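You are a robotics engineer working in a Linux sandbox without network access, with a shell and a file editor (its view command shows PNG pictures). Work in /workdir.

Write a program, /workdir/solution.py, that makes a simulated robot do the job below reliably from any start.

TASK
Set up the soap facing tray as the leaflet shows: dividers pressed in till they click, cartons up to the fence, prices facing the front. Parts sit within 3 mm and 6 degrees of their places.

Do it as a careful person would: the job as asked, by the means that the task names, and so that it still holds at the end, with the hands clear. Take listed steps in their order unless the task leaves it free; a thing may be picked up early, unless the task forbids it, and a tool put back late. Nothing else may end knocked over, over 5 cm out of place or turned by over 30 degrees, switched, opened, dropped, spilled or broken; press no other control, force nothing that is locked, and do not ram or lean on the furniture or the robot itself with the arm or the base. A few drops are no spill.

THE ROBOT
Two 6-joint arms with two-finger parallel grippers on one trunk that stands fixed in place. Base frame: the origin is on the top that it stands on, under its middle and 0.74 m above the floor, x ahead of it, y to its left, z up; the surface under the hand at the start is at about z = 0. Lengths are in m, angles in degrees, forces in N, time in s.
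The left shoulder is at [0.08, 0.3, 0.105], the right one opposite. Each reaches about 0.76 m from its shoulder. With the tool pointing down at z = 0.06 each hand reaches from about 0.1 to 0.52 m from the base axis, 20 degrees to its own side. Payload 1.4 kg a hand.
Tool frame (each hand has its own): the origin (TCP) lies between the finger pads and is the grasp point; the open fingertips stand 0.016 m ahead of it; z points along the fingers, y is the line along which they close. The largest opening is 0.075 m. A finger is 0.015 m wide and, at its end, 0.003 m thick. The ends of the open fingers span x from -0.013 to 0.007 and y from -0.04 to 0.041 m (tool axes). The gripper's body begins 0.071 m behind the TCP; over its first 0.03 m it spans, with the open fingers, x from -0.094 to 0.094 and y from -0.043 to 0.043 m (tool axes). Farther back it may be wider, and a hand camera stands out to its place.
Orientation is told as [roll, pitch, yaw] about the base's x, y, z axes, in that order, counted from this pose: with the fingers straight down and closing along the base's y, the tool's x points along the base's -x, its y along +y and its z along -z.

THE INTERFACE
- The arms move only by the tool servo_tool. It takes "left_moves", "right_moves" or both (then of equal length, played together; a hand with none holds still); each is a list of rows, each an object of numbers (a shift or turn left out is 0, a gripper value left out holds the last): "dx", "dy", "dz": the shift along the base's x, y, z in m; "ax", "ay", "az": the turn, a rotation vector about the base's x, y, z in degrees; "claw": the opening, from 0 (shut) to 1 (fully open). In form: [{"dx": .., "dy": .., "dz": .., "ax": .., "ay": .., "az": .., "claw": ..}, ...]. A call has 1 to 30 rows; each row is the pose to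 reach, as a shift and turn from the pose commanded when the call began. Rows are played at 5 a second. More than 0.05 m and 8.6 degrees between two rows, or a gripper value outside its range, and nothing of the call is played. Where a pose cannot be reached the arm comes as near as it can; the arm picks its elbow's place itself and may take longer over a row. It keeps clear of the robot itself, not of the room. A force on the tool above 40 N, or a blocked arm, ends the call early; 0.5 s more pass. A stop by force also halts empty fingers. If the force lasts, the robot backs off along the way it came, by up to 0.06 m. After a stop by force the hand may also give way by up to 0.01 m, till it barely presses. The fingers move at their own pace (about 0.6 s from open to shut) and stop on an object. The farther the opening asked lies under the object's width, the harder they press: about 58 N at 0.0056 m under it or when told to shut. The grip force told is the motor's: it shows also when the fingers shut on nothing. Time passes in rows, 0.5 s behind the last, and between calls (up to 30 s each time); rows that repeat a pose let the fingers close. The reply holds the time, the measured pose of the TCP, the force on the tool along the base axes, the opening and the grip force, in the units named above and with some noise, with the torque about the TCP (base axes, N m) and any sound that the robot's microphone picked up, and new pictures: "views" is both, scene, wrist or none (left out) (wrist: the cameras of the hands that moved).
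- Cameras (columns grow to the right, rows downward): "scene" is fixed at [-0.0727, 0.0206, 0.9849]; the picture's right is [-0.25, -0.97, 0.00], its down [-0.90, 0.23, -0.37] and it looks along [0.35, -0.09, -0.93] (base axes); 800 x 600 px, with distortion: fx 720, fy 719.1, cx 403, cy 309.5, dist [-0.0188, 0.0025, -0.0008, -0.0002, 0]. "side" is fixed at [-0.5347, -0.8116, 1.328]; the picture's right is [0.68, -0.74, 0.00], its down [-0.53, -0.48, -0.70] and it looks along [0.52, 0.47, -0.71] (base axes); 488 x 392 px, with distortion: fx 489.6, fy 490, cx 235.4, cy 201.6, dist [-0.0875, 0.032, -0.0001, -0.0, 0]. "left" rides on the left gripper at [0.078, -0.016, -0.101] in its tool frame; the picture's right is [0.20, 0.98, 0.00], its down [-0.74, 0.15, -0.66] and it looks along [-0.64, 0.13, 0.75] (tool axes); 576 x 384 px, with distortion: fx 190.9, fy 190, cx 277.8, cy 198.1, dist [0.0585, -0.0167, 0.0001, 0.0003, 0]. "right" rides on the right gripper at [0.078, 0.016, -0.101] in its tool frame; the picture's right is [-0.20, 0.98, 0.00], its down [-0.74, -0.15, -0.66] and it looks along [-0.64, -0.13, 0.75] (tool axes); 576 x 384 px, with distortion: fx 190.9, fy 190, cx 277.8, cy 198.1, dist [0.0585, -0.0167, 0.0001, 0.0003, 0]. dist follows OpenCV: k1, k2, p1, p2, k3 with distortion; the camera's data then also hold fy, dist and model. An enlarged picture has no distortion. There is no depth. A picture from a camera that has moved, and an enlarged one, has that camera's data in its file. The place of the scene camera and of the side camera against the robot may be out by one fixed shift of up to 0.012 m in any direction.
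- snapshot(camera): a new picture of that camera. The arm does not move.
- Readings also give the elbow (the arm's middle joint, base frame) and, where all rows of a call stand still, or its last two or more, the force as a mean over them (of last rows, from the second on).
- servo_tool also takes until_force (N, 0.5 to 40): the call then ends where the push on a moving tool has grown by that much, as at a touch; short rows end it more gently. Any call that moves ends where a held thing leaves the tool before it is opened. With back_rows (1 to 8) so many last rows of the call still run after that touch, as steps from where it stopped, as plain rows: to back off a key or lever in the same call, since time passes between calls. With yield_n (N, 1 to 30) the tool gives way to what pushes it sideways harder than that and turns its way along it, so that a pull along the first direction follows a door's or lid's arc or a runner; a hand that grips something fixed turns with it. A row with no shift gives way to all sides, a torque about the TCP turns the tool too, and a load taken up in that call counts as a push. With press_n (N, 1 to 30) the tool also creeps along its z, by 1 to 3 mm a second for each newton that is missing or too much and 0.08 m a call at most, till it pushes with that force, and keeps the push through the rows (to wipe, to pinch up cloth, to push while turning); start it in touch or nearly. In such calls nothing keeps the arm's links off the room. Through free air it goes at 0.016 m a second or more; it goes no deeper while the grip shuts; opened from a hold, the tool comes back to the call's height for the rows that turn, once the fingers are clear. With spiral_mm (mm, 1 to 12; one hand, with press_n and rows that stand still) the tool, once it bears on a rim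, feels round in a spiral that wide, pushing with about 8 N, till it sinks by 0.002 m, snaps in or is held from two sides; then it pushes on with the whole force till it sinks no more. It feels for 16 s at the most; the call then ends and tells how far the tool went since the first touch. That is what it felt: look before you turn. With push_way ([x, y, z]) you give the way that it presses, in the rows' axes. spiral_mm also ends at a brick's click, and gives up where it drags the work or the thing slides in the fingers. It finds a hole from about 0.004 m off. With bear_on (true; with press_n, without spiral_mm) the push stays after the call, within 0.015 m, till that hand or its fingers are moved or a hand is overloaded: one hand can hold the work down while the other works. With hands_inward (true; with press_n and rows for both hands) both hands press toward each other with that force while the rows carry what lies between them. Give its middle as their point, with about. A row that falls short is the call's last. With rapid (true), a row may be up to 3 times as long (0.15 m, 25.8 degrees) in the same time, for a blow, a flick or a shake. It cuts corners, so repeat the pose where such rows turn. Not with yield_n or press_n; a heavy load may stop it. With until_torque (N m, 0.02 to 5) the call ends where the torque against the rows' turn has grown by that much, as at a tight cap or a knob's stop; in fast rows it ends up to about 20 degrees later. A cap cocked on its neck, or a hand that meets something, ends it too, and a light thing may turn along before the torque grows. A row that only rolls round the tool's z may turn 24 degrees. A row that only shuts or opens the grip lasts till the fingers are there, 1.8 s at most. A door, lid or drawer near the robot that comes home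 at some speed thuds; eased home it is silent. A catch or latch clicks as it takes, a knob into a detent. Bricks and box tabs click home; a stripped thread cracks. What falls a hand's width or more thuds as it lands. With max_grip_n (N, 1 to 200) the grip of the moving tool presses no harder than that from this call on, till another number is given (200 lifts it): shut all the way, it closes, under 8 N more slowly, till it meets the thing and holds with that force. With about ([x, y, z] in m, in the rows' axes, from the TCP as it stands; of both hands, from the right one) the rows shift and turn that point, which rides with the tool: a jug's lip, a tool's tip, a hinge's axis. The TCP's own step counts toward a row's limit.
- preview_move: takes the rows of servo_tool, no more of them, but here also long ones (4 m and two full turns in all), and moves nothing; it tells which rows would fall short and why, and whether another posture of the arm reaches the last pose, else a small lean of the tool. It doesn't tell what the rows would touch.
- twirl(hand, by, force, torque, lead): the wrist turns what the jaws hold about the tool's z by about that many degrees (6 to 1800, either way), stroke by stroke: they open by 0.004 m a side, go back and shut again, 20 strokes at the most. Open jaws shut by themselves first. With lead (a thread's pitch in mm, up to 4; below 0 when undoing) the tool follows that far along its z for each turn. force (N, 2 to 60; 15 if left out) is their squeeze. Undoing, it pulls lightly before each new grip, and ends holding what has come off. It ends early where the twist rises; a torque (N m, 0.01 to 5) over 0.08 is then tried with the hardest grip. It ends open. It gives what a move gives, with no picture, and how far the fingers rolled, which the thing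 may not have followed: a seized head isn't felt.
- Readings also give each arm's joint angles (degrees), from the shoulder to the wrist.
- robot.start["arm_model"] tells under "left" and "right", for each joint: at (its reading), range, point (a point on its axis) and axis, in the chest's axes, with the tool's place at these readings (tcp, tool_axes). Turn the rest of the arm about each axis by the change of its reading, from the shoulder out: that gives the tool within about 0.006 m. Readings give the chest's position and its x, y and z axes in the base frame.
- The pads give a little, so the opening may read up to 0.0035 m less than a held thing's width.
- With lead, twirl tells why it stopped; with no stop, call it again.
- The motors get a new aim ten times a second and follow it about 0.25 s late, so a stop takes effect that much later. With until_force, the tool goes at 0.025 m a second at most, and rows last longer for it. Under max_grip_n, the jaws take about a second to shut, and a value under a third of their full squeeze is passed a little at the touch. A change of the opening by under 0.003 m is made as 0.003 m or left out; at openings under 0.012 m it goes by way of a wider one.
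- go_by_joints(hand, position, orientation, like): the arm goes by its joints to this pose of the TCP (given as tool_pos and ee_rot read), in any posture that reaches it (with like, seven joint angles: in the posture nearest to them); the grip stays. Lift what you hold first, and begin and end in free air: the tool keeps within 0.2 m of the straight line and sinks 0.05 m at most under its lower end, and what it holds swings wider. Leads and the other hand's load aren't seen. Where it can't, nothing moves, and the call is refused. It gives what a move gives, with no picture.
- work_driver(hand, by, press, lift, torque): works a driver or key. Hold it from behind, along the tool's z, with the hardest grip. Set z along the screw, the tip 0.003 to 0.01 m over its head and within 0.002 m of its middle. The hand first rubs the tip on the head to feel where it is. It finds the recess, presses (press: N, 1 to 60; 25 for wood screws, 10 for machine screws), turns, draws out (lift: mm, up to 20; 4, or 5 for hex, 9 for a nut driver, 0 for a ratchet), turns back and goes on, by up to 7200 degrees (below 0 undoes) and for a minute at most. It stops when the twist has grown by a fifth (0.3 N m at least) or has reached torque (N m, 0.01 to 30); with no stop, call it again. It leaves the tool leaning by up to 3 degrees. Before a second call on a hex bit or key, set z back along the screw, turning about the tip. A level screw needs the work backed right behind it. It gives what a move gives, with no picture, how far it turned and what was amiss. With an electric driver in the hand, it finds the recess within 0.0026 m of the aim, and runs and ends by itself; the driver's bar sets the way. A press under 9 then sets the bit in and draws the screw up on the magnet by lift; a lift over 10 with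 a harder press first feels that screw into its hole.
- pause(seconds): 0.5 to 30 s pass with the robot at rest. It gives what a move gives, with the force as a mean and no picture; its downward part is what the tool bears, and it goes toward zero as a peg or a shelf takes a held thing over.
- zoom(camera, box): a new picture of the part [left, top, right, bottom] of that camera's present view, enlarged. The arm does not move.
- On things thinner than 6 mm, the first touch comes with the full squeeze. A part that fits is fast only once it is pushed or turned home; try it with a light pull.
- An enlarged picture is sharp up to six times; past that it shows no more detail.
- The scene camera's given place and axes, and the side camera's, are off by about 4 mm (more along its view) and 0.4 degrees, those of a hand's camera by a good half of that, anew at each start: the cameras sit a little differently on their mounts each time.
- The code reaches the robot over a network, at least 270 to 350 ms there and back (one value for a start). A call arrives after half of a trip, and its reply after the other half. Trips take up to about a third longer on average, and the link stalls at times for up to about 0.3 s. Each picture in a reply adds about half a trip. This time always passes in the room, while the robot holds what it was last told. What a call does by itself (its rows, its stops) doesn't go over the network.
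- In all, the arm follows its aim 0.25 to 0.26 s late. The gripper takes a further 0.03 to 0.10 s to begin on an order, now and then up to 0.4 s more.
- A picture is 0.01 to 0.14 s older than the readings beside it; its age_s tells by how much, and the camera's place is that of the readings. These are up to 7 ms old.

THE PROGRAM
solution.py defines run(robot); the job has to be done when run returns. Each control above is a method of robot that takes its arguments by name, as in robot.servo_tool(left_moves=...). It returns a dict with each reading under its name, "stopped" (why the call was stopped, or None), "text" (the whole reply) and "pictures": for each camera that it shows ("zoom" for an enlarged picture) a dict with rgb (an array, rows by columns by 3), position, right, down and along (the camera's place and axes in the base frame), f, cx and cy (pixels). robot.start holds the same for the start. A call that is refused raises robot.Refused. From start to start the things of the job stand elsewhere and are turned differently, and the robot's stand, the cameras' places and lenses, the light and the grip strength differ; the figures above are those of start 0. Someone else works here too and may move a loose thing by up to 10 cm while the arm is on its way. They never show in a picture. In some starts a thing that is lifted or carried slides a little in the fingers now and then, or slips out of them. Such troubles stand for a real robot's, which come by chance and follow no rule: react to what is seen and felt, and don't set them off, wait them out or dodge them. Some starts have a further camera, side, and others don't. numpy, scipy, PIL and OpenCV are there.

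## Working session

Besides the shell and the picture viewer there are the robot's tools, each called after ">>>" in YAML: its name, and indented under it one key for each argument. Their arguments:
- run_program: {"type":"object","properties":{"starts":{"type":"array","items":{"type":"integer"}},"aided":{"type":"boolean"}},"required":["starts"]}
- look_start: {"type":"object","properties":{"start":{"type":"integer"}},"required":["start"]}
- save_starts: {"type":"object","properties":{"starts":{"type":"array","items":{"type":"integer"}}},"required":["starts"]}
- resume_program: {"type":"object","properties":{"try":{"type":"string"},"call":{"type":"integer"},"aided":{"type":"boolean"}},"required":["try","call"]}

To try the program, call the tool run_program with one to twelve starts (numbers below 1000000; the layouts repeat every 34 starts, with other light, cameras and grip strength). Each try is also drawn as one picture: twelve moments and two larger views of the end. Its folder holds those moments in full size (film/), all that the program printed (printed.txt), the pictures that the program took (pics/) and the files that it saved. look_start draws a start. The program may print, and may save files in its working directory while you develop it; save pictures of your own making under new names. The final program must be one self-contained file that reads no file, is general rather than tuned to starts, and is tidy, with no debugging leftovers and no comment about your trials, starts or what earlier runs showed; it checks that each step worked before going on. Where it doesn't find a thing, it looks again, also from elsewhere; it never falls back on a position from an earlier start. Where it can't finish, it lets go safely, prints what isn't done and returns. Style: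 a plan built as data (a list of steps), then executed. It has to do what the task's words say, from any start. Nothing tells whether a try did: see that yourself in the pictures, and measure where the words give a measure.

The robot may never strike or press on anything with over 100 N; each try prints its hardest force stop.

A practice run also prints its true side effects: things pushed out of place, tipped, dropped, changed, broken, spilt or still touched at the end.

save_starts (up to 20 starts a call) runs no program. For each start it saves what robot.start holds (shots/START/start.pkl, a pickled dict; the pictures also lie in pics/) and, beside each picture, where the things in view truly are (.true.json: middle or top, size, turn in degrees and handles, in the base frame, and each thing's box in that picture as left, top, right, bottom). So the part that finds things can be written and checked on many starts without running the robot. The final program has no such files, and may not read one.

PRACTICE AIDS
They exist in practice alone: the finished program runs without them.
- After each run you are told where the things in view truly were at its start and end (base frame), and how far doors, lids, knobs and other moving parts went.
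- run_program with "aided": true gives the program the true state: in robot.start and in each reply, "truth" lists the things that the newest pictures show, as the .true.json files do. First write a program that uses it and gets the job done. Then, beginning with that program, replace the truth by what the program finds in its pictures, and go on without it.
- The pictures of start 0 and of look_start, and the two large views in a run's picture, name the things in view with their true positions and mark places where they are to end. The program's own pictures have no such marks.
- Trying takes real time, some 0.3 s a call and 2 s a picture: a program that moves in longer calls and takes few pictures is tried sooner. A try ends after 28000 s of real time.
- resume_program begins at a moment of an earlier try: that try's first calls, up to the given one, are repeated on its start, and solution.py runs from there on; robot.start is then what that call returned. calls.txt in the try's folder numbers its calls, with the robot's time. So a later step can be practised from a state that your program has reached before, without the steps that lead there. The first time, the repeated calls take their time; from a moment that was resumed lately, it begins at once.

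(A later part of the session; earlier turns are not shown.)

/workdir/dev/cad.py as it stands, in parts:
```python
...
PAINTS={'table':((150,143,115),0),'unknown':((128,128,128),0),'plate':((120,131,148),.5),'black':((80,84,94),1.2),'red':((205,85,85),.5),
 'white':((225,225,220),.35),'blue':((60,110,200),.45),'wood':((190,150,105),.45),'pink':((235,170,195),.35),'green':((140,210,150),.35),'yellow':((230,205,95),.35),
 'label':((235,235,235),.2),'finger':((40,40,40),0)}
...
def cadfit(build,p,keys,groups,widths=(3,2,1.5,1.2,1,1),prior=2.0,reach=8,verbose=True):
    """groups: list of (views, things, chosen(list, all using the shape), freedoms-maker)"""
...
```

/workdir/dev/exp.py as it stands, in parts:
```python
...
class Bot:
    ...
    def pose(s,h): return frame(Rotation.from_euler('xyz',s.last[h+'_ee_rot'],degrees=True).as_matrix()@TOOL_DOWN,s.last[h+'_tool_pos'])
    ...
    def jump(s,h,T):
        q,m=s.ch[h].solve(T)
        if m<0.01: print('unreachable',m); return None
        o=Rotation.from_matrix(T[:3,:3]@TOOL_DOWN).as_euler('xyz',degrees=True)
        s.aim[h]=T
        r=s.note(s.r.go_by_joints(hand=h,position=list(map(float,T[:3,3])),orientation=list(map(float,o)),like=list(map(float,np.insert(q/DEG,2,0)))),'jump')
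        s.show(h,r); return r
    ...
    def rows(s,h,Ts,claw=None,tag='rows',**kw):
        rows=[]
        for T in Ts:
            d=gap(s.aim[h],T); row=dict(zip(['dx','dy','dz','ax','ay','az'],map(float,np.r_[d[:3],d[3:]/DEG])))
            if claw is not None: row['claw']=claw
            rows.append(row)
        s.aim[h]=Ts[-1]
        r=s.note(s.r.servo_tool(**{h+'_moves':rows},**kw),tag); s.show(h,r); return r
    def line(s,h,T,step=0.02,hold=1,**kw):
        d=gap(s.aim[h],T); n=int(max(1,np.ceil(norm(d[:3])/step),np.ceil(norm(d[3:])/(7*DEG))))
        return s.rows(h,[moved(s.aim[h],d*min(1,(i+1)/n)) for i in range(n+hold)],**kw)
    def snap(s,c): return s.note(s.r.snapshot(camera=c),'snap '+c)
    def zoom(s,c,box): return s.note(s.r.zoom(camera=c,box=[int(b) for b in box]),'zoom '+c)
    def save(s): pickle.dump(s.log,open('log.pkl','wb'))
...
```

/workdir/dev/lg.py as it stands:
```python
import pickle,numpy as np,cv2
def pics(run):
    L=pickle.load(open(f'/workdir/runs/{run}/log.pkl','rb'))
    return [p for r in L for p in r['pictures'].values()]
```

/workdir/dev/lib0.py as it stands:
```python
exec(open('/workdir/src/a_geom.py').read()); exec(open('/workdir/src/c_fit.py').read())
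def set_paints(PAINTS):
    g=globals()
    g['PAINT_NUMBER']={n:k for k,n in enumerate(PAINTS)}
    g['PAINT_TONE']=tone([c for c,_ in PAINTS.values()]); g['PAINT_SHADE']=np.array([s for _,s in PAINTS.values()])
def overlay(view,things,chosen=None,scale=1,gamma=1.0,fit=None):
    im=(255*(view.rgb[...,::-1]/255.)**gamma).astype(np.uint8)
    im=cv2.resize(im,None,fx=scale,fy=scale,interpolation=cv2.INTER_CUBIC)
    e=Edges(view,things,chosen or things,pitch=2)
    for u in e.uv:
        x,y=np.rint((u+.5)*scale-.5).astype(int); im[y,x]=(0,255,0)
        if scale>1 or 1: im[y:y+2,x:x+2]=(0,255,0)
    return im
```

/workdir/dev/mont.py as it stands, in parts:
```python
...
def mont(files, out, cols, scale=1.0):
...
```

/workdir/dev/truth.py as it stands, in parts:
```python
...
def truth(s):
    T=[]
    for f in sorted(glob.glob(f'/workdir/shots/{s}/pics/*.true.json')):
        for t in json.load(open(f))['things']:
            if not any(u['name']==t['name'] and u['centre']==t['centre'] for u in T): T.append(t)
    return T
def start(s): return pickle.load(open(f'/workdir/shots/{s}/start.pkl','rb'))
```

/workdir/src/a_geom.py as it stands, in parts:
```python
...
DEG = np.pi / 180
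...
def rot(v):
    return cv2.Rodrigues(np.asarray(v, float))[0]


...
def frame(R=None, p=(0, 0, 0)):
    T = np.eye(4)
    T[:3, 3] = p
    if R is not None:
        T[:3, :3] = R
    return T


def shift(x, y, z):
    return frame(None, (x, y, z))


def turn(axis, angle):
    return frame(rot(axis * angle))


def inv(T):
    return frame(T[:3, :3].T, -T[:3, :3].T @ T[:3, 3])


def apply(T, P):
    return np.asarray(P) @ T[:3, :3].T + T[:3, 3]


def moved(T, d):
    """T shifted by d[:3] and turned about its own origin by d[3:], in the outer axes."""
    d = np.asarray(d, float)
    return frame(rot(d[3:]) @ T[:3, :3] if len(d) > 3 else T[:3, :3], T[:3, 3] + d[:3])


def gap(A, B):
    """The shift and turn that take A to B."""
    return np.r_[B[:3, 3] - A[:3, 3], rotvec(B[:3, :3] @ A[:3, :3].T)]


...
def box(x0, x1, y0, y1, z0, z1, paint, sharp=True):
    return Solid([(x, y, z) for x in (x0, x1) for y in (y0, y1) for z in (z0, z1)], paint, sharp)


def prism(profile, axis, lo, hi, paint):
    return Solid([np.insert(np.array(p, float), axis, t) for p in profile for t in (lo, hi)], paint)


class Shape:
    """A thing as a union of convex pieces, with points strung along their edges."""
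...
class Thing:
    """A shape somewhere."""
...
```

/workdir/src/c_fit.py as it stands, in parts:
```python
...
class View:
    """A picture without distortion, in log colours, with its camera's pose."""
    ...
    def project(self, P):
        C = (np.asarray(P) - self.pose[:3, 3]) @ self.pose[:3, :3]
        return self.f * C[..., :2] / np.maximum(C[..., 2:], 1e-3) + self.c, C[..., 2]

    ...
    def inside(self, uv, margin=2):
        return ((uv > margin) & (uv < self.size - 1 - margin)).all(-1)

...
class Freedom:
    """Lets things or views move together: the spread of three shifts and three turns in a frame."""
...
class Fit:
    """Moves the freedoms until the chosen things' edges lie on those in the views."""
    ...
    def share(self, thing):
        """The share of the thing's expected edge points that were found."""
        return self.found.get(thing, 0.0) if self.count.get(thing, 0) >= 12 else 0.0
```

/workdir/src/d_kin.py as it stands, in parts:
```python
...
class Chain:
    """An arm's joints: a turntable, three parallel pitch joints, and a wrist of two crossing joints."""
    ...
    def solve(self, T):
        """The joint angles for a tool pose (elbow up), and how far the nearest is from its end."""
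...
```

View /workdir/v/a.png

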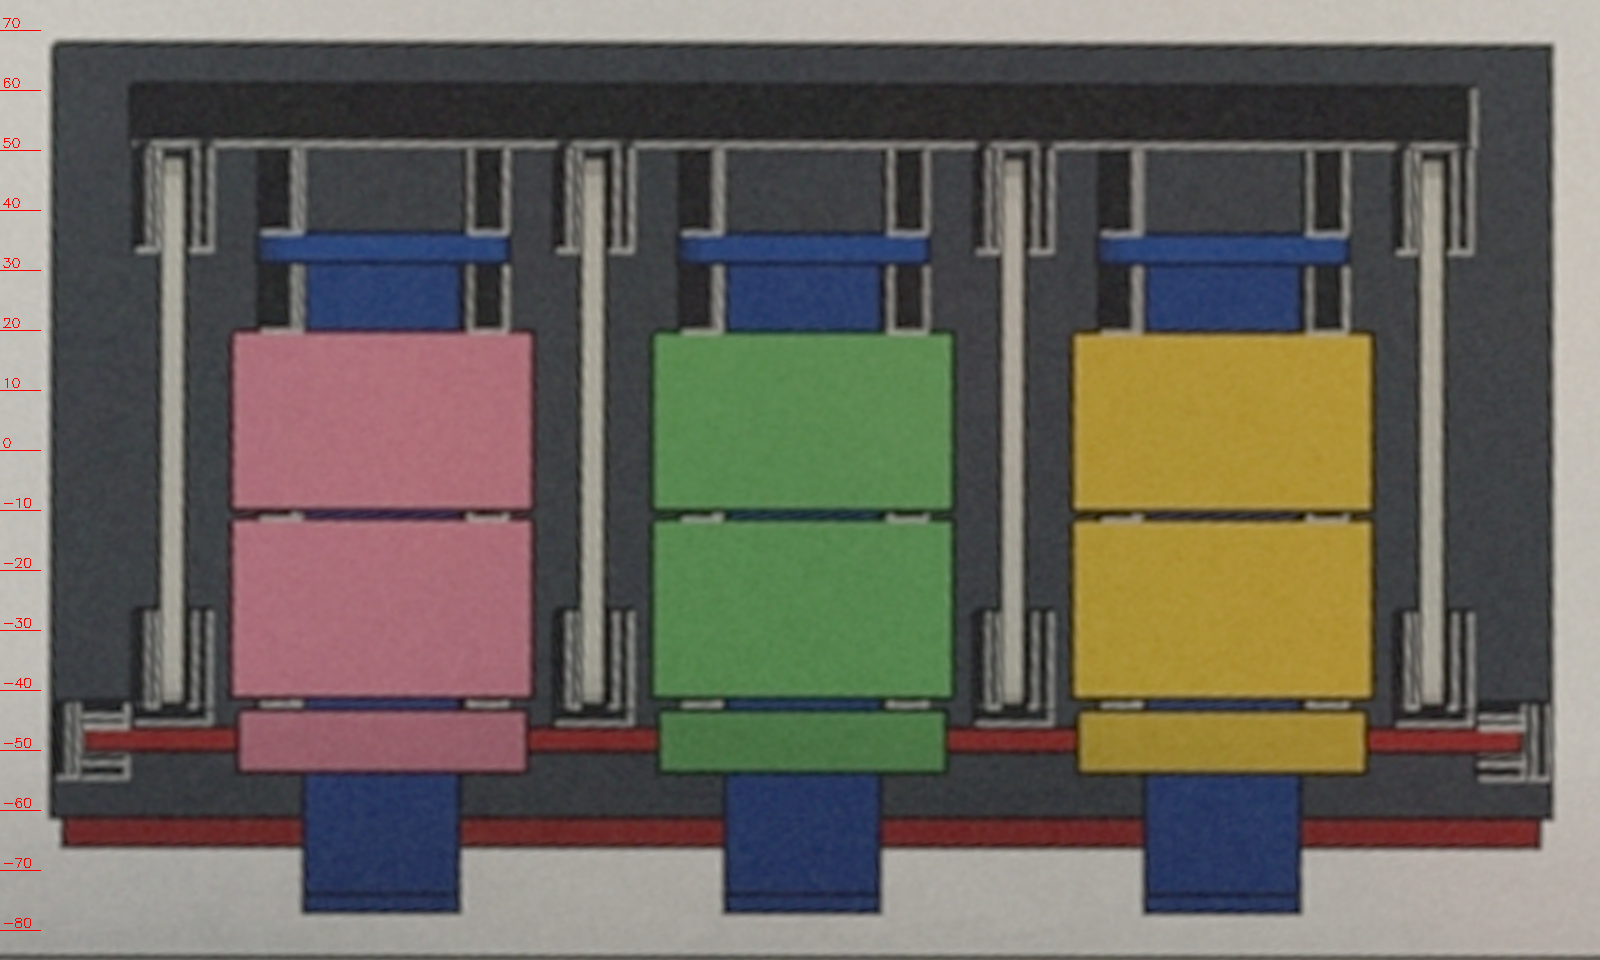

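```bash
cd /workdir; cat >> dev/cad.py <<'E'
TRAY=dict(w=124.7,yb=67.4,pz=8.1, yf=-61.3, rw=123, ry=-66.8, rz=8.1, rz0=0.05, pitch=70, ri=13.9, ro=20.7, rail0=-43, railz=12.2, wy0=51.5, wy1=60.8, ww=112, wz=22.3, c_in=2.40, c_top=3.86, c_out=6.43, cz=22.3, cz2=19.9, bc0=33.2, fc0=-43.6, fc1=-26.9, fs0=-46, fsz=22,fs1=-43.4,
  px0=112.4, px1=121.3,px1b=120.5,px2=124.5,fy=-48.7,p_in=2.4,p_top=3.6,p_out=6.4,pcz=30,pcz2=27,postz=32,pfl=16)
def tray(p):
    g=type('o',(),p)
    S=[box(-g.w,g.w,g.yf,g.yb,0,g.pz,'plate'),box(-g.rw,g.rw,g.ry,g.yf,g.rz0,g.rz,'red'),box(-g.ww,g.ww,g.wy0,g.wy1,g.pz,g.wz,'black')]
    for lane in (-1,0,1):
        for s in (-1,1): S.append(box(lane*g.pitch+s*g.ri,lane*g.pitch+s*g.ro,g.rail0,g.wy0,g.pz,g.railz,'black'))
    for d in (-1.5,-.5,.5,1.5):
        x=d*g.pitch
        for s in (-1,1):
            prof=[(x+s*g.c_in,g.pz),(x+s*g.c_in,g.cz2),(x+s*g.c_top,g.cz),(x+s*g.c_out,g.cz),(x+s*g.c_out,g.pz)]
            S+= [prism(prof,1,g.bc0,g.wy0,'black'),prism(prof,1,g.fc0,g.fc1,'black')]
        S.append(box(x-g.c_out,x+g.c_out,g.fs0,g.fs1,g.pz,g.fsz,'black'))
    for s in (-1,1):
        for t in (-1,1):
            prof=[(g.fy+t*g.p_in,g.pz),(g.fy+t*g.p_in,g.pcz2),(g.fy+t*g.p_top,g.pcz),(g.fy+t*g.p_out,g.pcz),(g.fy+t*g.p_out,g.pz)]
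            S.append(prism(prof,0,s*g.px0,s*g.px1b,'black'))
        S+=[box(s*g.px1,s*g.px2,g.fy-g.p_out,g.fy+g.p_out,g.pz,g.postz,'black'),box(s*g.px0,s*g.px1,g.fy-g.p_in,g.fy+g.p_in,g.pz,g.pfl,'black')]
    return S
def rounded(a,z0,z1,r,r0=0):
    top=[(s*(a-r+r*np.cos(t)),z1-r+r*np.sin(t)) for s in (-1,1) for t in np.linspace(0,np.pi/2,5)]
    bot=[(s*(a-r0+r0*np.cos(t)),z0+r0-r0*np.sin(t)) for s in (-1,1) for t in (np.linspace(0,np.pi/2,3) if r0 else [0])]
    return top+bot
SLED=dict(sw=13,y0=-57,y1=57,sz=3,lipy=-54,lipz=8,pw=21,py0=52,py1=56.9,pz0=7,pz1=54,r=7,ny0=52.1)
def sled(p):
    g=type('o',(),p)
    return [box(-g.sw,g.sw,g.y0,g.y1,0,g.sz,'blue'),box(-g.sw,g.sw,g.y0,g.lipy,g.sz,g.lipz,'blue'),box(-g.sw,g.sw,g.ny0,g.y1,g.sz,g.pz0,'blue'),prism(rounded(g.pw,g.pz0,g.pz1,g.r),1,g.py0,g.py1,'blue')]
TICKET=dict(w=24,t=5.2,top=15.5,mid=0,s_in=2.4,s_tip=3.9,ch=-12.5,bot=-15.5,bot2=-15.4,lw=19,l0=-9.5,l1=9.5)
def ticket(p,paint='pink'):
    g=type('o',(),p)
    S=[box(-g.w,g.w,-g.t,g.t,g.mid,g.top,paint)]
    for s,b in ((-1,g.bot),(1,g.bot2)):
        S.append(prism([(s*g.s_in,g.mid),(s*g.t,g.mid),(s*g.t,b),(s*g.s_tip,b),(s*g.s_in,g.ch)],0,-g.w,g.w,paint))
    S.append(box(-g.lw,g.lw,-g.t-.2,-g.t,g.l0,g.l1,'label'))
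    return S
RACK=dict(w=80,l=50,z=10,pitch=40,c_in=2.5,c_out=8,cz=24,cl=40,dl=46,dz=56,r=12,dt=2)
def rack(p):
    g=type('o',(),p); S=[box(-g.w,g.w,-g.l,g.l,0,g.z,'wood')]
    for d in (-1.5,-.5,.5,1.5):
        x=d*g.pitch
        S+=[box(x+s*g.c_in,x+s*g.c_out,-g.cl,g.cl,g.z,g.cz,'wood') for s in (-1,1)]
        S.append(prism(rounded(g.dl,g.z,g.dz,g.r),0,x-g.dt,x+g.dt,'white'))
    return S
STAND=dict(w=70,l=16,z=10,c_in=2.5,c_out=8,cz=20,cl=58,fl=120,ft=2,fz=35)
def stand(p):
    g=type('o',(),p)
    return [box(-g.w,g.w,-g.l,g.l,0,g.z,'wood'),box(-g.fl,g.fl,-g.ft,g.ft,g.z,g.fz,'red')]+[box(-g.cl,g.cl,s*g.c_in,s*g.c_out,g.z,g.cz,'wood') for s in (-1,1)]
RAIL=dict(w=115,l=18,z=6,t=2,h=28,w2=113)
def rail(p):
    g=type('o',(),p)
    return [box(-g.w,g.w,-g.l,g.l,0,g.z,'wood'),box(-g.w2,g.w2,-g.t,g.t,g.z,g.h,'wood')]
E
cat > dev/cad_all.py <<'E'
import sys,time; sys.path.insert(0,'/workdir/dev')
from cad import *; from lg import *; from mont import mont; from truth import *
set_paints(PAINTS)
groups=[]; scenes={}
for s in (4,11,7,10):
    P=pics(f'005_start{s}'); t=[t for t in truth(s) if 'base' in t['name']][0]
    V=[View(p) for p in P]; scenes[s]=V
    th=Thing('tray',Shape(tray(TRAY)),shift(*t['centre'][:2],0)@turn(Z,t['yaw']*DEG))
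    F=Freedom(V,th.pose,[.01,.01,.01,.002,.002,.01])
    f=Fit(V[1:2],[th],[th],[F],reach=45,tries=20)
    groups.append((V[2:5],[th],[th],lambda V=V,th=th:[Freedom(V,th.pose,[.01,.01,.01,.002,.002,.01])]))
t=[t for t in truth(0) if 'base' in t['name']][0]
for k,p in enumerate(pics('004_start0')[3::2]+pics('006_start0')[4:8]+pics('006_start0')[-1:]):
    v=View(p); th=Thing('tray',Shape(tray(TRAY)),shift(*t['centre'][:2],0)@turn(Z,t['yaw']*DEG))
    v.pose=moved(v.pose,[-.006,0,-.007,-.01,-.04,-.033])
    F=Freedom([v],v.pose@shift(0,0,.15),[.005,.005,.005,.015,.015,.015])
    f=Fit([v],[th],[th],[F],reach=int(v.f/14),tries=60); print(np.round(f.share(th),2),np.round(gap(v.given,v.pose)*[1e3,1e3,1e3,57.3,57.3,57.3],1))
    if f.share(th)>.3: groups.append(([v],[th],[th],lambda v=v:[Freedom([v],v.pose,[.01,.01,.01,.05,.05,.05])]))
keys=[k for k in TRAY if k not in('pitch','fy','postz')]
p=cadfit(tray,TRAY,keys,groups,widths=(6,5,4,4,3,3,2,2,1.5,1.5,1.2,1.2,1,1,1,1),reach=12,verbose=False)
mont([overlay(groups[g][0][0],groups[g][1],gamma=.6,scale=1.39) for g in (11,12,13,14)],'v/a.png',2)
pickle.dump(scenes,open('v/scenes.pkl','wb'))
E
python3 dev/cad_all.py
```

```text
0.86 [-6.5  1.3 -8.3 -1.1 -2.4 -1.9]
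0.8 [-7.4  0.2 -7.9 -0.9 -2.5 -2.1]
0.83 [-7.3  0.6 -8.4 -0.6 -2.7 -2.1]
0.81 [-0.  -5.1 -8.4 -1.3 -2.3 -1.9]
0.83 [-0.6 -6.1 -7.1 -1.3 -2.1 -1.9]
0.88 [-5.7 -0.9 -3.2  0.  -1.9 -1.5]
0.85 [-7.9 -0.6 -7.4 -0.5 -2.4 -2.1]
0.72 [-4.4  1.7 -8.6 -0.6 -2.1 -2. ]
0.84 [-6.8  1.6 -9.2 -0.8 -3.  -1.8]
0.62 [ 0.4 -1.1 -9.4 -0.9 -1.7 -1.7]
0.45 [  3.8  -4.3 -10.4  -0.8  -0.6  -2. ]
0.85 [-6.9 -0.7 -6.6 -0.7 -2.2 -2. ]
w=124.60, yb=67.86, pz=4.73, yf=-61.02, rw=122.89, ry=-66.51, rz=4.71, rz0=1.54, ri=13.75, ro=20.65, rail0=-42.68, railz=8.76, wy0=51.74, wy1=61.03, ww=111.85, wz=18.90, c_in=2.40, c_top=3.85, c_out=6.41, cz=18.86, cz2=16.47, bc0=33.44, fc0=-43.22, fc1=-26.67, fs0=-45.71, fsz=16.95, fs1=-43.50, px0=112.47, px1=121.35, px1b=120.51, px2=124.49, p_in=2.38, p_top=3.82, p_out=6.42, pcz=26.78, pcz2=24.27, pfl=9.68?
```

View /workdir/v/a.png

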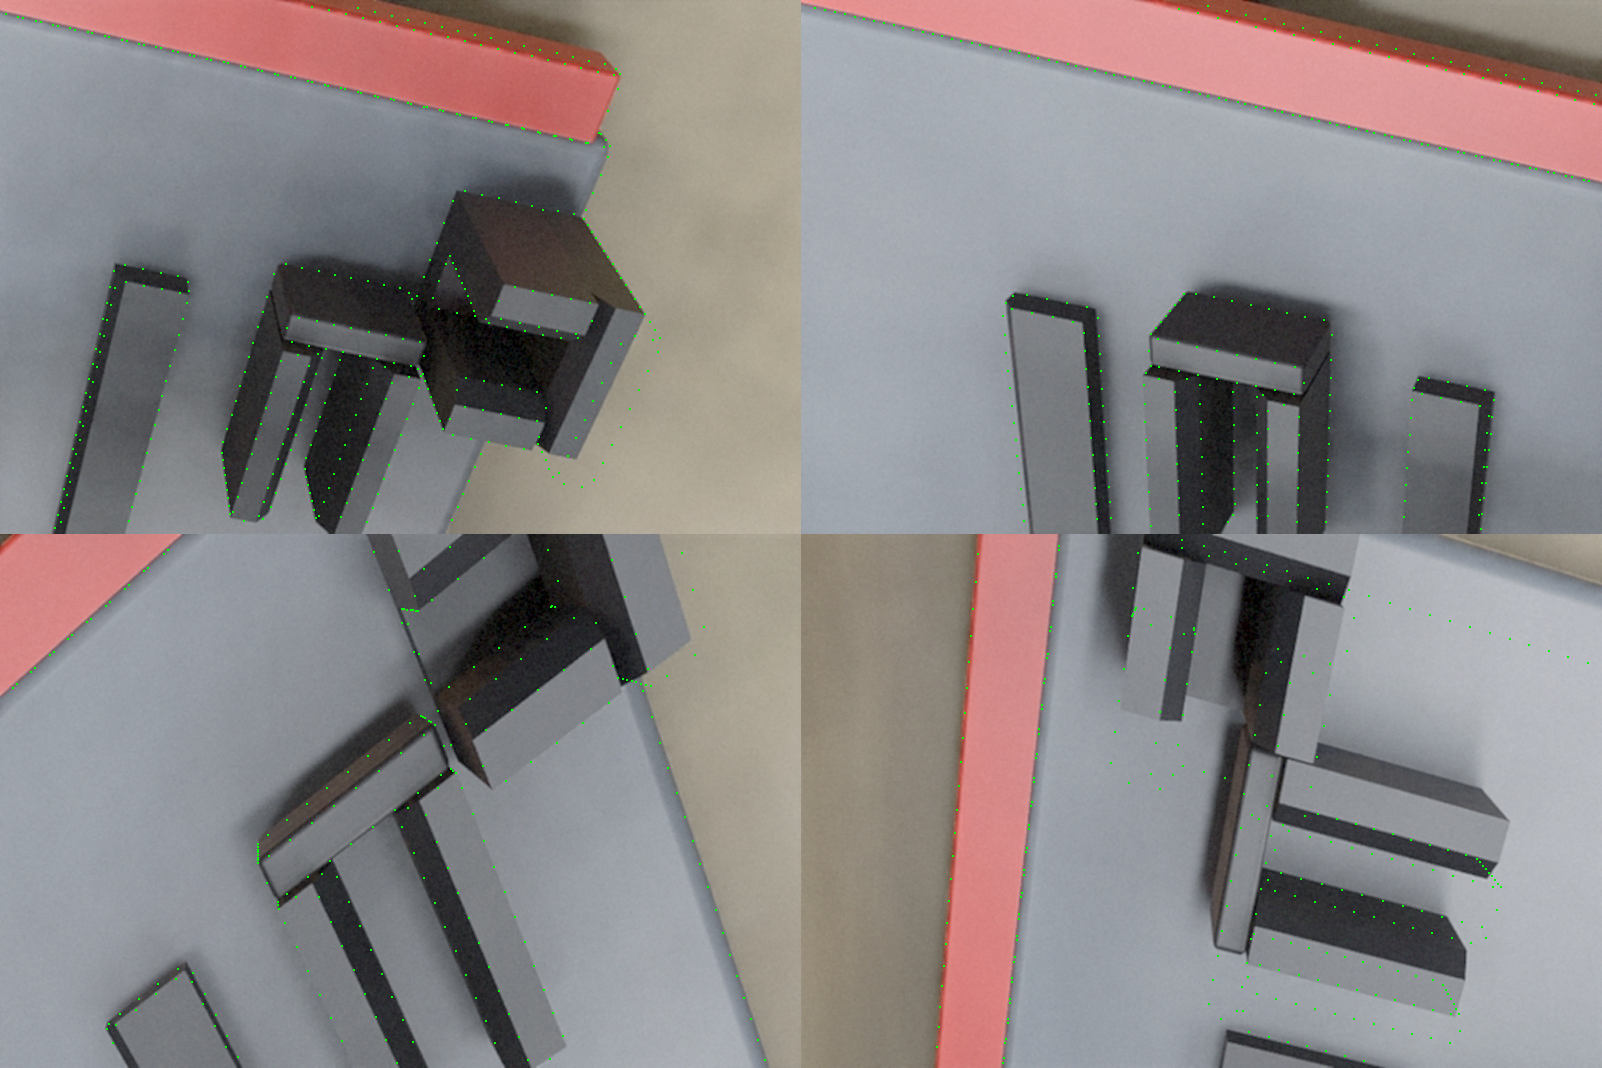

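```bash
cd /workdir; python3 - <<'E'
s=open('dev/cad.py').read()
s=s.replace("S+=[box(s*g.px1,s*g.px2,g.fy-g.p_out,g.fy+g.p_out,g.pz,g.postz,'black'),box(s*g.px0,s*g.px1,","S+=[prism([(s*g.px1b,g.pz),(s*g.px1b,g.postz-2.5),(s*g.px1,g.postz),(s*g.px2,g.postz),(s*g.px2,g.pz)],1,g.fy-g.p_out,g.fy+g.p_out,'black'),box(s*g.px0,s*g.px1b,")
s+='''
TRAY.update(w=124.6,yb=67.2,pz=8,yf=-61.7,rw=122.9,ry=-67.2,rz=8,rz0=1,ri=13.75,ro=20.65,rail0=-43.4,railz=12,wy0=51.05,wy1=60.3,ww=111.85,wz=22.1,cz=22.1,cz2=19.7,bc0=32.75,fc0=-43.9,fc1=-27.4,fs0=-46.4,fs1=-44.2,fsz=20.2,fy=-49.4,pcz=30,pcz2=27.5,pfl=13,px1=122,p_top=3.85)
'''
open('dev/cad.py','w').write(s)
s=open('dev/cad_all.py').read()
s=s.replace("('pitch','fy','postz')","('pitch','fy','pz')").replace("if f.share(th)>.3","if f.share(th)>.55").replace("(11,12,13,14)","(11,12,13,0)").replace("; print(np.round(f.share(th),2),np.round(gap(v.given,v.pose)*[1e3,1e3,1e3,57.3,57.3,57.3],1))","")
s+='''
def nearest_view(V,P): 
    return sorted([v for v in V[1:] if v.inside(v.project(P)[0],60)],key=lambda v:-v.f)[:1]
def flat(th,sp=.004,a=.03): return lambda:[Freedom([th],frame(None,th.place),[sp,sp,0,0,0,a])]
out=[]
def do(build,par,name,pose,fixed,extra=[],skip=lambda s,t:False,init=(.002,.02),key=None):
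    groups=list(extra)
    for s,V in scenes.items():
        for t in [t for t in truth(s) if name in t['name'] and not skip(s,t)]:
            th=Thing(name,Shape(build(par)),pose(t)); vs=nearest_view(V,th.place)
            if not vs: continue
            f=Fit(vs,[th],[th],flat(th,*init)(),reach=25,tries=20)
            if f.share(th)>.1: groups.append((vs,[th],[th],flat(th)))
    print(name,len(groups))
    p=cadfit(build,par,[k for k in par if k not in fixed],groups,widths=(12,10,8,6,5,4,4,3,3,2,2,1.5,1.5,1.2,1.2,1,1),reach=24,verbose=False,prior=4)
    for g in (groups[0],groups[-1]): out.append(overlay(g[0][0],g[1],gamma=.8))
base=lambda t:shift(*t['centre'][:2],0)@turn(Z,t['yaw']*DEG)
do(sled,SLED,'sled',base,('y1',))
first=lambda s,t:t is not None and t['centre']!=[u for u in truth(s) if 'divider' in u['name']][0]['centre']
do(rack,RACK,'divider',lambda t:base(t)@shift(.06,0,0),('z',),skip=first)
do(stand,STAND,'fence',base,('z',))
mont(out,'v/b.png',3,.66)
'''
open('dev/cad_all.py','w').write(s)
E
python3 dev/cad_all.py
```

```text
w=124.63, yb=66.85, yf=-61.61, rw=122.96, ry=-67.15, rz=7.49, rz0=-1.10, ri=13.77, ro=20.64, rail0=-43.38, railz=12.08, wy0=50.99, wy1=60.27, ww=111.83, wz=22.13, c_in=3.06, c_top=2.45, c_out=6.41, cz=21.35, cz2=21.65, bc0=32.63, fc0=-43.84, fc1=-27.27, fs0=-46.41, fsz=19.96, fs1=-44.14, px0=112.47, px1=122.05, px1b=120.56, px2=124.61, p_in=2.39, p_top=3.84, p_out=6.42, pcz=29.81, pcz2=27.32, postz=29.86, pfl=12.79?
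sled 10
sw=12.83, y0=-56.91, sz=2.87, lipy=-54.11, lipz=10.33, pw=20.51, py0=52.12, py1=56.79, pz0=7.68, pz1=53.02, r=6.93?, ny0=51.51
divider 4
w=79.57, l=54.86, pitch=39.90, c_in=3.06, c_out=9.49, cz=23.90, cl=43.02, dl=45.63, dz=56.14, r=14.36?, dt=1.98
fence 4
w=69.84, l=19.87, c_in=3.93, c_out=9.79, cz=17.85, cl=58.11, fl=119.58, ft=1.82, fz=34.29
```

View /workdir/v/b.png

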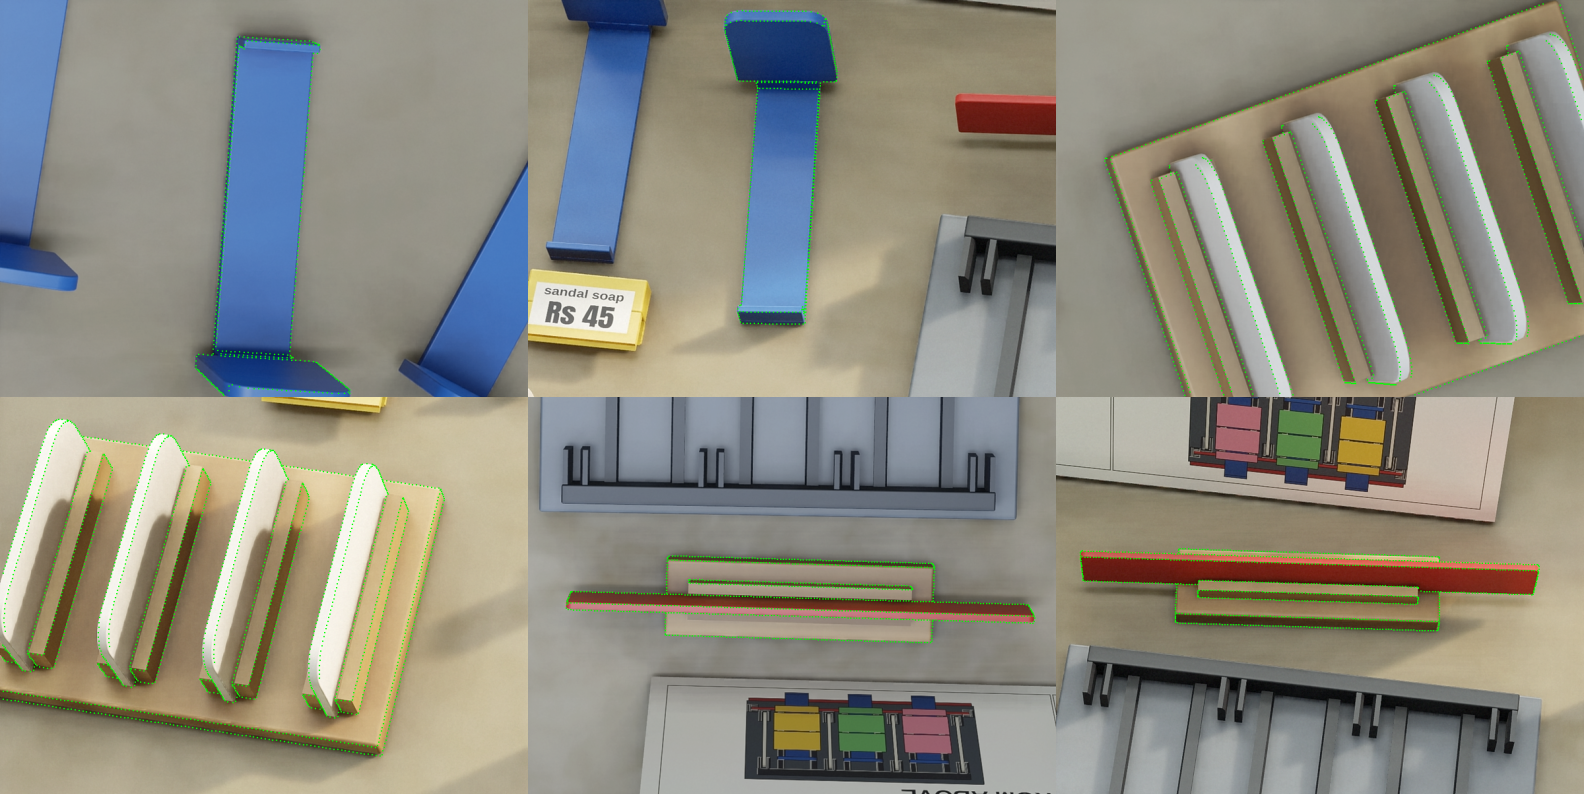

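```bash
cd /workdir; cat >> dev/cad.py <<'E'
TRAY.update(pz=10,rz=9.6,rz0=1,railz=14.05,wz=24.1,cz=24.1,cz2=21.7,fsz=22.05,pcz=31.9,pcz2=29.4,postz=31.9,pfl=15,yb=67.1,c_in=2.4,c_top=3.85)
E
python3 - <<'E'
import sys,time; sys.path.insert(0,'/workdir/dev')
from cad import *; from lg import *; from mont import mont; from truth import *
exec(open('src/d_kin.py').read())
set_paints(PAINTS)
L=pickle.load(open('runs/006_start0/log.pkl','rb')); t=truth(0)[0]
th=Thing('tray',Shape(tray(TRAY)),shift(*t['centre'][:2],0)@turn(Z,t['yaw']*DEG)); c=Chain(start(0),'left')
err=None; np.set_printoptions(suppress=True,linewidth=200,precision=2)
for a,r in zip(L,L[1:]):
    if a['tag']=='step':
        v=View(r['pictures']['zoom']); 
        v.pose=moved(v.pose,[-.0069,-.0007,-.005,-.012,-.038,-.035])
        F=Freedom([v],v.pose@shift(0,0,.15),[.005,.005,.005,.015,.015,.015])
        f=Fit([v],[th],[th],[F],reach=20,tries=10); f=Fit([v],[th],[th],[F],reach=4)
        tool=a['pose']['left']; true=v.pose@inv(v.given)@tool
        q=np.array(a['left_joint angles'])[c.used]; qa=c.solve(a['aim']['left'])[0]/DEG
        print((a['aim']['left'][:3,3]-[.375,.02,.075])*1e3,'q-aim',q-qa,'true-read',gap(tool,true)*[1e3,1e3,1e3,57.3,57.3,57.3])
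E
cat src/a_geom.py src/c_fit.py src/d_kin.py dev/exp.py > solution.py; cat >> solution.py <<'E'
def run(robot):
    b=Bot(robot)
    b.line('left',tool([0.39,0.27,0.17],0,-15)); b.line('right',tool([0.39,-0.27,0.17],0,-15))
    for h in b.aim:
      for claw in (1,.66,.33,0):
        b.rows(h,[b.aim[h]]*5,claw=claw); b.zoom(h,[130,130,430,330]); 
      b.snap(h)
    b.rows('left',[b.aim['left']]*5,claw=.5)
    b.jump('left',tool([0.34,0.09,0.2],0,-25))
    b.jump('right',frame(rot(X*55*DEG)@tool([0,0,0],90)[:3,:3],[0.33,-0.06,0.27])); b.snap('right'); b.zoom('right',[140,20,440,220])
    b.jump('right',tool([0.2,-0.55,0.16],-55,-15))
    sc=View(robot.start['pictures']['scene'])
    for T in (frame(rot(X*-90*DEG)@tool([0,0,0],-90)[:3,:3],[0.2,-0.05,0.3]),frame(rot(X*-90*DEG)@tool([0,0,0],0)[:3,:3],[0.2,-0.05,0.3]),frame(rot(X*-90*DEG)@tool([0,0,0],-180)[:3,:3],[0.2,-0.05,0.3])):
        b.jump('left',T); u=sc.project(apply(T,[0,0,-0.07]))[0]; b.zoom('scene',[u[0]-160,max(0,u[1]-120),u[0]+160,u[1]+120])
    b.save()
E
```

```text
[0. 0. 0.] q-aim [ 0.23  0.36 -0.2   0.35 -0.31  0.01] true-read [-3.98 -5.23 -1.17 -0.67 -2.22 -2.09]
[2. 0. 0.] q-aim [ 0.41  0.    0.25  0.29 -0.28  0.19] true-read [-4.11 -5.21 -1.05 -0.67 -2.24 -2.1 ]
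[4. 0. 0.] q-aim [ 0.39 -0.26  0.41  0.13 -0.24  0.37] true-read [-4.27 -5.29 -0.8  -0.68 -2.28 -2.09]
[6. 0. 0.] q-aim [ 0.37 -0.52  0.27  0.06 -0.2   0.35] true-read [-4.36 -5.21 -0.7  -0.68 -2.42 -2.11]
[8. 0. 0.] q-aim [ 0.34 -0.69  0.64 -0.11 -0.17  0.32] true-read [-4.13 -5.32 -0.88 -0.66 -2.38 -2.11]
[6. 0. 0.] q-aim [ 0.17 -0.32  0.17  0.06 -0.2   0.15] true-read [-3.8  -5.14 -0.88 -0.67 -2.27 -2.03]
[4. 0. 0.] q-aim [-0.01 -0.06 -0.39  0.23 -0.24 -0.03] true-read [-3.5  -4.95 -0.92 -0.66 -2.27 -1.99]
[2. 0. 0.] q-aim [-0.09  0.3  -0.75  0.29 -0.28 -0.21] true-read [-3.22 -4.37 -0.9  -0.64 -2.27 -1.92]
[0. 0. 0.] q-aim [-0.17  0.66 -1.    0.45 -0.31 -0.29] true-read [-2.8  -3.75 -0.79 -0.62 -2.37 -1.87]
[-2.  0.  0.] q-aim [-0.25  0.92 -0.84  0.61 -0.35 -0.47] true-read [-2.69 -3.6  -1.36 -0.63 -2.25 -1.83]
[-4.  0.  0.] q-aim [-0.24  1.27 -0.97  0.66 -0.38 -0.45] true-read [-2.49 -3.43 -1.42 -0.66 -2.22 -1.83]
[-6.  0.  0.] q-aim [-0.22  1.32 -0.9   0.61 -0.42 -0.43] true-read [-2.56 -3.55 -1.08 -0.62 -2.24 -1.83]
[-8.  0.  0.] q-aim [-0.21  1.26 -1.02  0.75 -0.45 -0.42] true-read [-2.54 -3.95 -1.38 -0.63 -2.24 -1.85]
[-4.  0.  0.] q-aim [ 0.06  0.67 -0.07  0.56 -0.38 -0.05] true-read [-3.29 -4.37 -1.07 -0.68 -2.27 -1.95]
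[0. 0. 0.] q-aim [ 0.33  0.06  0.5   0.25 -0.31  0.31] true-read [-4.22 -5.1  -1.06 -0.72 -2.24 -2.07]
[0. 0. 0.] q-aim [ 0.33  0.06  0.5   0.25 -0.31  0.31] true-read [-4.25 -5.02 -1.   -0.71 -2.26 -2.07]
[0. 2. 0.] q-aim [ 0.43  0.4  -0.11  0.47 -0.27  0.42] true-read [-4.42 -5.41 -1.   -0.69 -2.26 -2.09]
[0. 4. 0.] q-aim [ 0.34  0.63 -0.52  0.58 -0.23  0.42] true-read [-3.84 -5.36 -0.96 -0.64 -2.26 -2.08]
[0. 6. 0.] q-aim [ 0.24  0.96 -0.62  0.59 -0.19  0.33] true-read [-4.1  -5.25 -0.9  -0.67 -2.28 -2.08]
[0. 8. 0.] q-aim [ 0.25  1.28 -0.92  0.59 -0.15  0.23] true-read [-4.   -5.16 -0.94 -0.65 -2.27 -2.09]
[0. 6. 0.] q-aim [ 0.14  0.96 -0.42  0.39 -0.19  0.13] true-read [-3.62 -4.72 -0.93 -0.63 -2.35 -2.06]
[0. 4. 0.] q-aim [-0.06  0.63 -0.02  0.18 -0.23 -0.08] true-read [-3.4  -4.53 -0.92 -0.65 -2.3  -1.96]
[0. 2. 0.] q-aim [-0.17  0.3   0.49 -0.03 -0.27 -0.28] true-read [-2.87 -3.71 -0.94 -0.67 -2.3  -1.89]
[0. 0. 0.] q-aim [-0.27 -0.04  0.4  -0.15 -0.31 -0.49] true-read [-2.53 -3.58 -1.06 -0.66 -2.3  -1.82]
[ 0. -2.  0.] q-aim [-0.37 -0.28  0.23  0.03 -0.35 -0.59] true-read [-2.52 -3.62 -0.69 -0.64 -2.31 -1.8 ]
[ 0. -4.  0.] q-aim [-0.27 -0.62  0.55 -0.19 -0.39 -0.49] true-read [-2.54 -3.66 -0.67 -0.68 -2.29 -1.83]
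[ 0. -6.  0.] q-aim [-0.28 -0.56  0.29 -0.01 -0.33 -0.39] true-read [-2.78 -3.57 -0.72 -0.67 -2.39 -1.86]
[ 0. -8.  0.] q-aim [-0.27 -0.61  0.23 -0.04 -0.37 -0.49] true-read [-2.54 -3.7  -0.75 -0.66 -2.27 -1.81]
[ 0. -4.  0.] q-aim [ 0.03  0.08 -0.75  0.31 -0.29 -0.09] true-read [-3.09 -4.53 -0.66 -0.69 -2.27 -1.93]
[0. 0. 0.] q-aim [ 0.23  0.76 -0.6   0.55 -0.21  0.21] true-read [-3.95 -5.07 -1.08 -0.69 -2.23 -2.07]
[0. 0. 0.] q-aim [ 0.23  0.76 -0.6   0.55 -0.21  0.21] true-read [-3.95 -5.08 -1.09 -0.7  -2.23 -2.07]
[0. 0. 2.] q-aim [ 0.23  0.78 -0.18  0.11 -0.21  0.21] true-read [-3.92 -5.02 -1.16 -0.69 -2.24 -2.06]
[0. 0. 4.] q-aim [ 0.23  0.7   0.25 -0.24 -0.21  0.21] true-read [-4.   -5.03 -1.23 -0.7  -2.26 -2.07]
[0. 0. 6.] q-aim [ 0.23  0.72  0.68 -0.38 -0.21  0.21] true-read [-3.77 -5.29 -1.24 -0.68 -2.23 -2.08]
[0. 0. 8.] q-aim [ 0.23  0.73  0.62 -0.33 -0.21  0.21] true-read [-4.09 -5.26 -1.34 -0.67 -2.2  -2.04]
[0. 0. 6.] q-aim [ 0.23  0.72  0.18  0.12 -0.21  0.21] true-read [-4.18 -5.27 -1.23 -0.69 -2.19 -2.06]
[0. 0. 4.] q-aim [ 0.23  0.7  -0.25  0.56 -0.21  0.21] true-read [-4.07 -5.25 -1.25 -0.67 -2.2  -2.05]
[0. 0. 2.] q-aim [ 0.13  0.68 -0.48  0.51 -0.21  0.21] true-read [-3.99 -5.32 -1.05 -0.67 -2.24 -2.08]
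[0. 0. 0.] q-aim [ 0.13  0.66 -0.6   0.55 -0.21  0.21] true-read [-3.95 -5.12 -1.14 -0.7  -2.22 -2.09]
[ 0.  0. -2.] q-aim [ 0.13  0.63 -0.71  0.69 -0.21  0.21] true-read [-4.04 -5.37 -0.98 -0.68 -2.22 -2.07]
[ 0.  0. -4.] q-aim [ 0.13  0.6  -0.72  0.73 -0.21  0.21] true-read [-3.94 -5.29 -1.03 -0.66 -2.26 -2.07]
[ 0.  0. -6.] q-aim [ 0.13  0.47 -0.72  0.77 -0.21  0.21] true-read [-3.99 -5.21 -0.87 -0.65 -2.27 -2.06]
[ 0.  0. -8.] q-aim [ 0.13  0.43 -0.62  0.6  -0.21  0.21] true-read [-3.95 -5.15 -0.81 -0.68 -2.27 -2.08]
[ 0.  0. -4.] q-aim [ 0.13  0.5   0.18 -0.07 -0.21  0.21] true-read [-3.99 -5.18 -0.94 -0.67 -2.28 -2.08]
[0. 0. 0.] q-aim [ 0.13  0.66  0.2  -0.05 -0.21  0.21] true-read [-4.01 -5.17 -0.96 -0.69 -2.25 -2.06]
```

>>> run_program:
  starts: [4]
  aided: true

```text
start 4: the program ran to its end; ended at 39 s after 32 calls; force stops 0; side effects: none; picture: runs/007_start4/film.png
truly, at the start (base frame, m): facing tray base middle [0.392, -0.012, 0.016], turned -91.0 degrees; pull sled middle [0.465, 0.344, 0.027], turned -118.0 degrees; pull sled middle [0.449, 0.254, 0.027], turned -94.0 degrees; pull sled middle [0.411, 0.169, 0.027], turned -98.0 degrees; front fence middle [0.504, -0.002, 0.023], turned -92.0 degrees; pink price ticket middle [0.197, 0.091, 0.005], turned -122.0 degrees; pink soap carton middle [0.199, -0.177, 0.036], turned -94.0 degrees; pink soap carton middle [0.456, -0.232, 0.036], turned -155.0 degrees; green price ticket middle [0.309, -0.161, 0.005], turned -5.0 degrees; green soap carton middle [0.253, -0.207, 0.036], turned -80.0 degrees; green soap carton middle [0.35, -0.224, 0.036], turned -90.0 degrees; yellow price ticket middle [0.245, 0.133, 0.005], turned 15.0 degrees; yellow soap carton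 middle [0.331, -0.316, 0.036], turned 33.0 degrees; yellow soap carton middle [0.581, -0.24, 0.036], turned -49.0 degrees; lane divider middle [0.211, 0.326, 0.033], turned -71.0 degrees; lane divider middle [0.224, 0.288, 0.033], turned -71.0 degrees
truly, at the end (base frame, m): facing tray base middle [0.392, -0.012, 0.016], turned -91.0 degrees; pull sled middle [0.465, 0.344, 0.027], turned -118.0 degrees; pull sled middle [0.449, 0.254, 0.027], turned -94.0 degrees; pull sled middle [0.411, 0.169, 0.027], turned -98.0 degrees; front fence middle [0.504, -0.002, 0.023], turned -92.0 degrees; pink price ticket middle [0.197, 0.091, 0.005], turned -122.0 degrees; pink soap carton middle [0.199, -0.177, 0.036], turned -94.0 degrees; pink soap carton middle [0.456, -0.232, 0.036], turned -155.0 degrees; green price ticket middle [0.309, -0.161, 0.005], turned -5.0 degrees; green soap carton middle [0.253, -0.207, 0.036], turned -80.0 degrees; green soap carton middle [0.35, -0.224, 0.036], turned -90.0 degrees; yellow price ticket middle [0.245, 0.133, 0.005], turned 15.0 degrees; yellow soap carton middle [0.331, -0.316, 0.036], turned 33.0 degrees; yellow soap carton middle [0.581, -0.24, 0.036], turned -49.0 degrees; lane divider middle [0.211, 0.326, 0.033], turned -71.0 degrees; lane divider middle [0.224, 0.288, 0.033], turned -71.0 degrees
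left err [ 1.   0.  -1.2 -0.3  0.9 -0.4] F [3.6, 0.7, 0.9] None 1.5
right err [ 0.8 -0.8 -1.4  0.3  0.8  0.2] F [3.7, 0.1, 2.7] None 3.1
left err [ 0.9 -0.2 -1.3 -0.3  0.9 -0.4] F [2.9, -0.5, 1.9] None 5.0
left err [ 1.2 -0.1 -1.2 -0.4  0.6 -0.2] F [3.9, -0.2, 2.6] None 7.5
left err [ 1.2  0.1 -1.3 -0.2  0.6 -0.3] F [3.1, 0.7, 1.9] None 10.0
left err [ 1.1  0.1 -1.3 -0.3  0.6 -0.1] F [3.2, -0.6, 1.4] None 12.6
right err [ 0.4 -0.6 -1.6  0.3  0.9  0.2] F [3.6, 0.0, 1.4] None 15.5
right err [ 0.3 -0.8 -1.7  0.1  0.6  0.2] F [4.9, -0.7, 1.4] None 18.1
right err [ 0.3 -0.4 -1.6  0.2  0.7 -0. ] F [2.8, -1.2, 0.6] None 20.7
right err [ 0.3 -0.6 -1.6  0.2  0.7 -0. ] F [1.3, -1.0, 0.9] None 23.2
left err [ 0.8  0.2 -1.3 -0.3  0.6 -0.1] F [2.1, -1.2, 0.5] None 26.2
left err [ 1.3 -1.  -8.2  0.7  1.1 -0.1] F [-0.9, 2.2, -4.1] None 27.7
right err [-0.5 -1.4 -6.8 -0.8  1.5 -0.3] F [2.3, 0.3, 0.9] None 29.1
right err [ 3.6 -4.6  0.4 -0.7 -0.5  0.6] F [2.5, -3.6, 2.3] None 32.2
left err [ 3.2 -0.6  1.1  0.1  0.4  0.6] F [3.7, -2.2, 3.0] None 33.8
left err [-0.9 -0.5  5.1 -0.4 -0.8 -0. ] F [-1.0, -0.4, 2.0] None 35.9
left err [ 1.  -1.1  4.  -0.6  0.  -0.3] F [2.3, -1.5, 1.7] None 38.6
```

```bash
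cd /workdir; python3 - <<'E'
import sys; sys.path.insert(0,'dev')
from lg import *; from mont import mont
P=pics('007_start4')[4:]
G=lambda p,g:(255*(p['rgb'][...,::-1]/255.)**g).astype(np.uint8)
r=lambda im:cv2.resize(im,(533,400),interpolation=cv2.INTER_AREA)
mont([G(P[i],.6)[:,22:555] for i in (0,2,3,5,10,11)]+[r(G(P[i],.7)) for i in (12,13,14)],'v/a.png',3)
E
```

```text
(no output)
```

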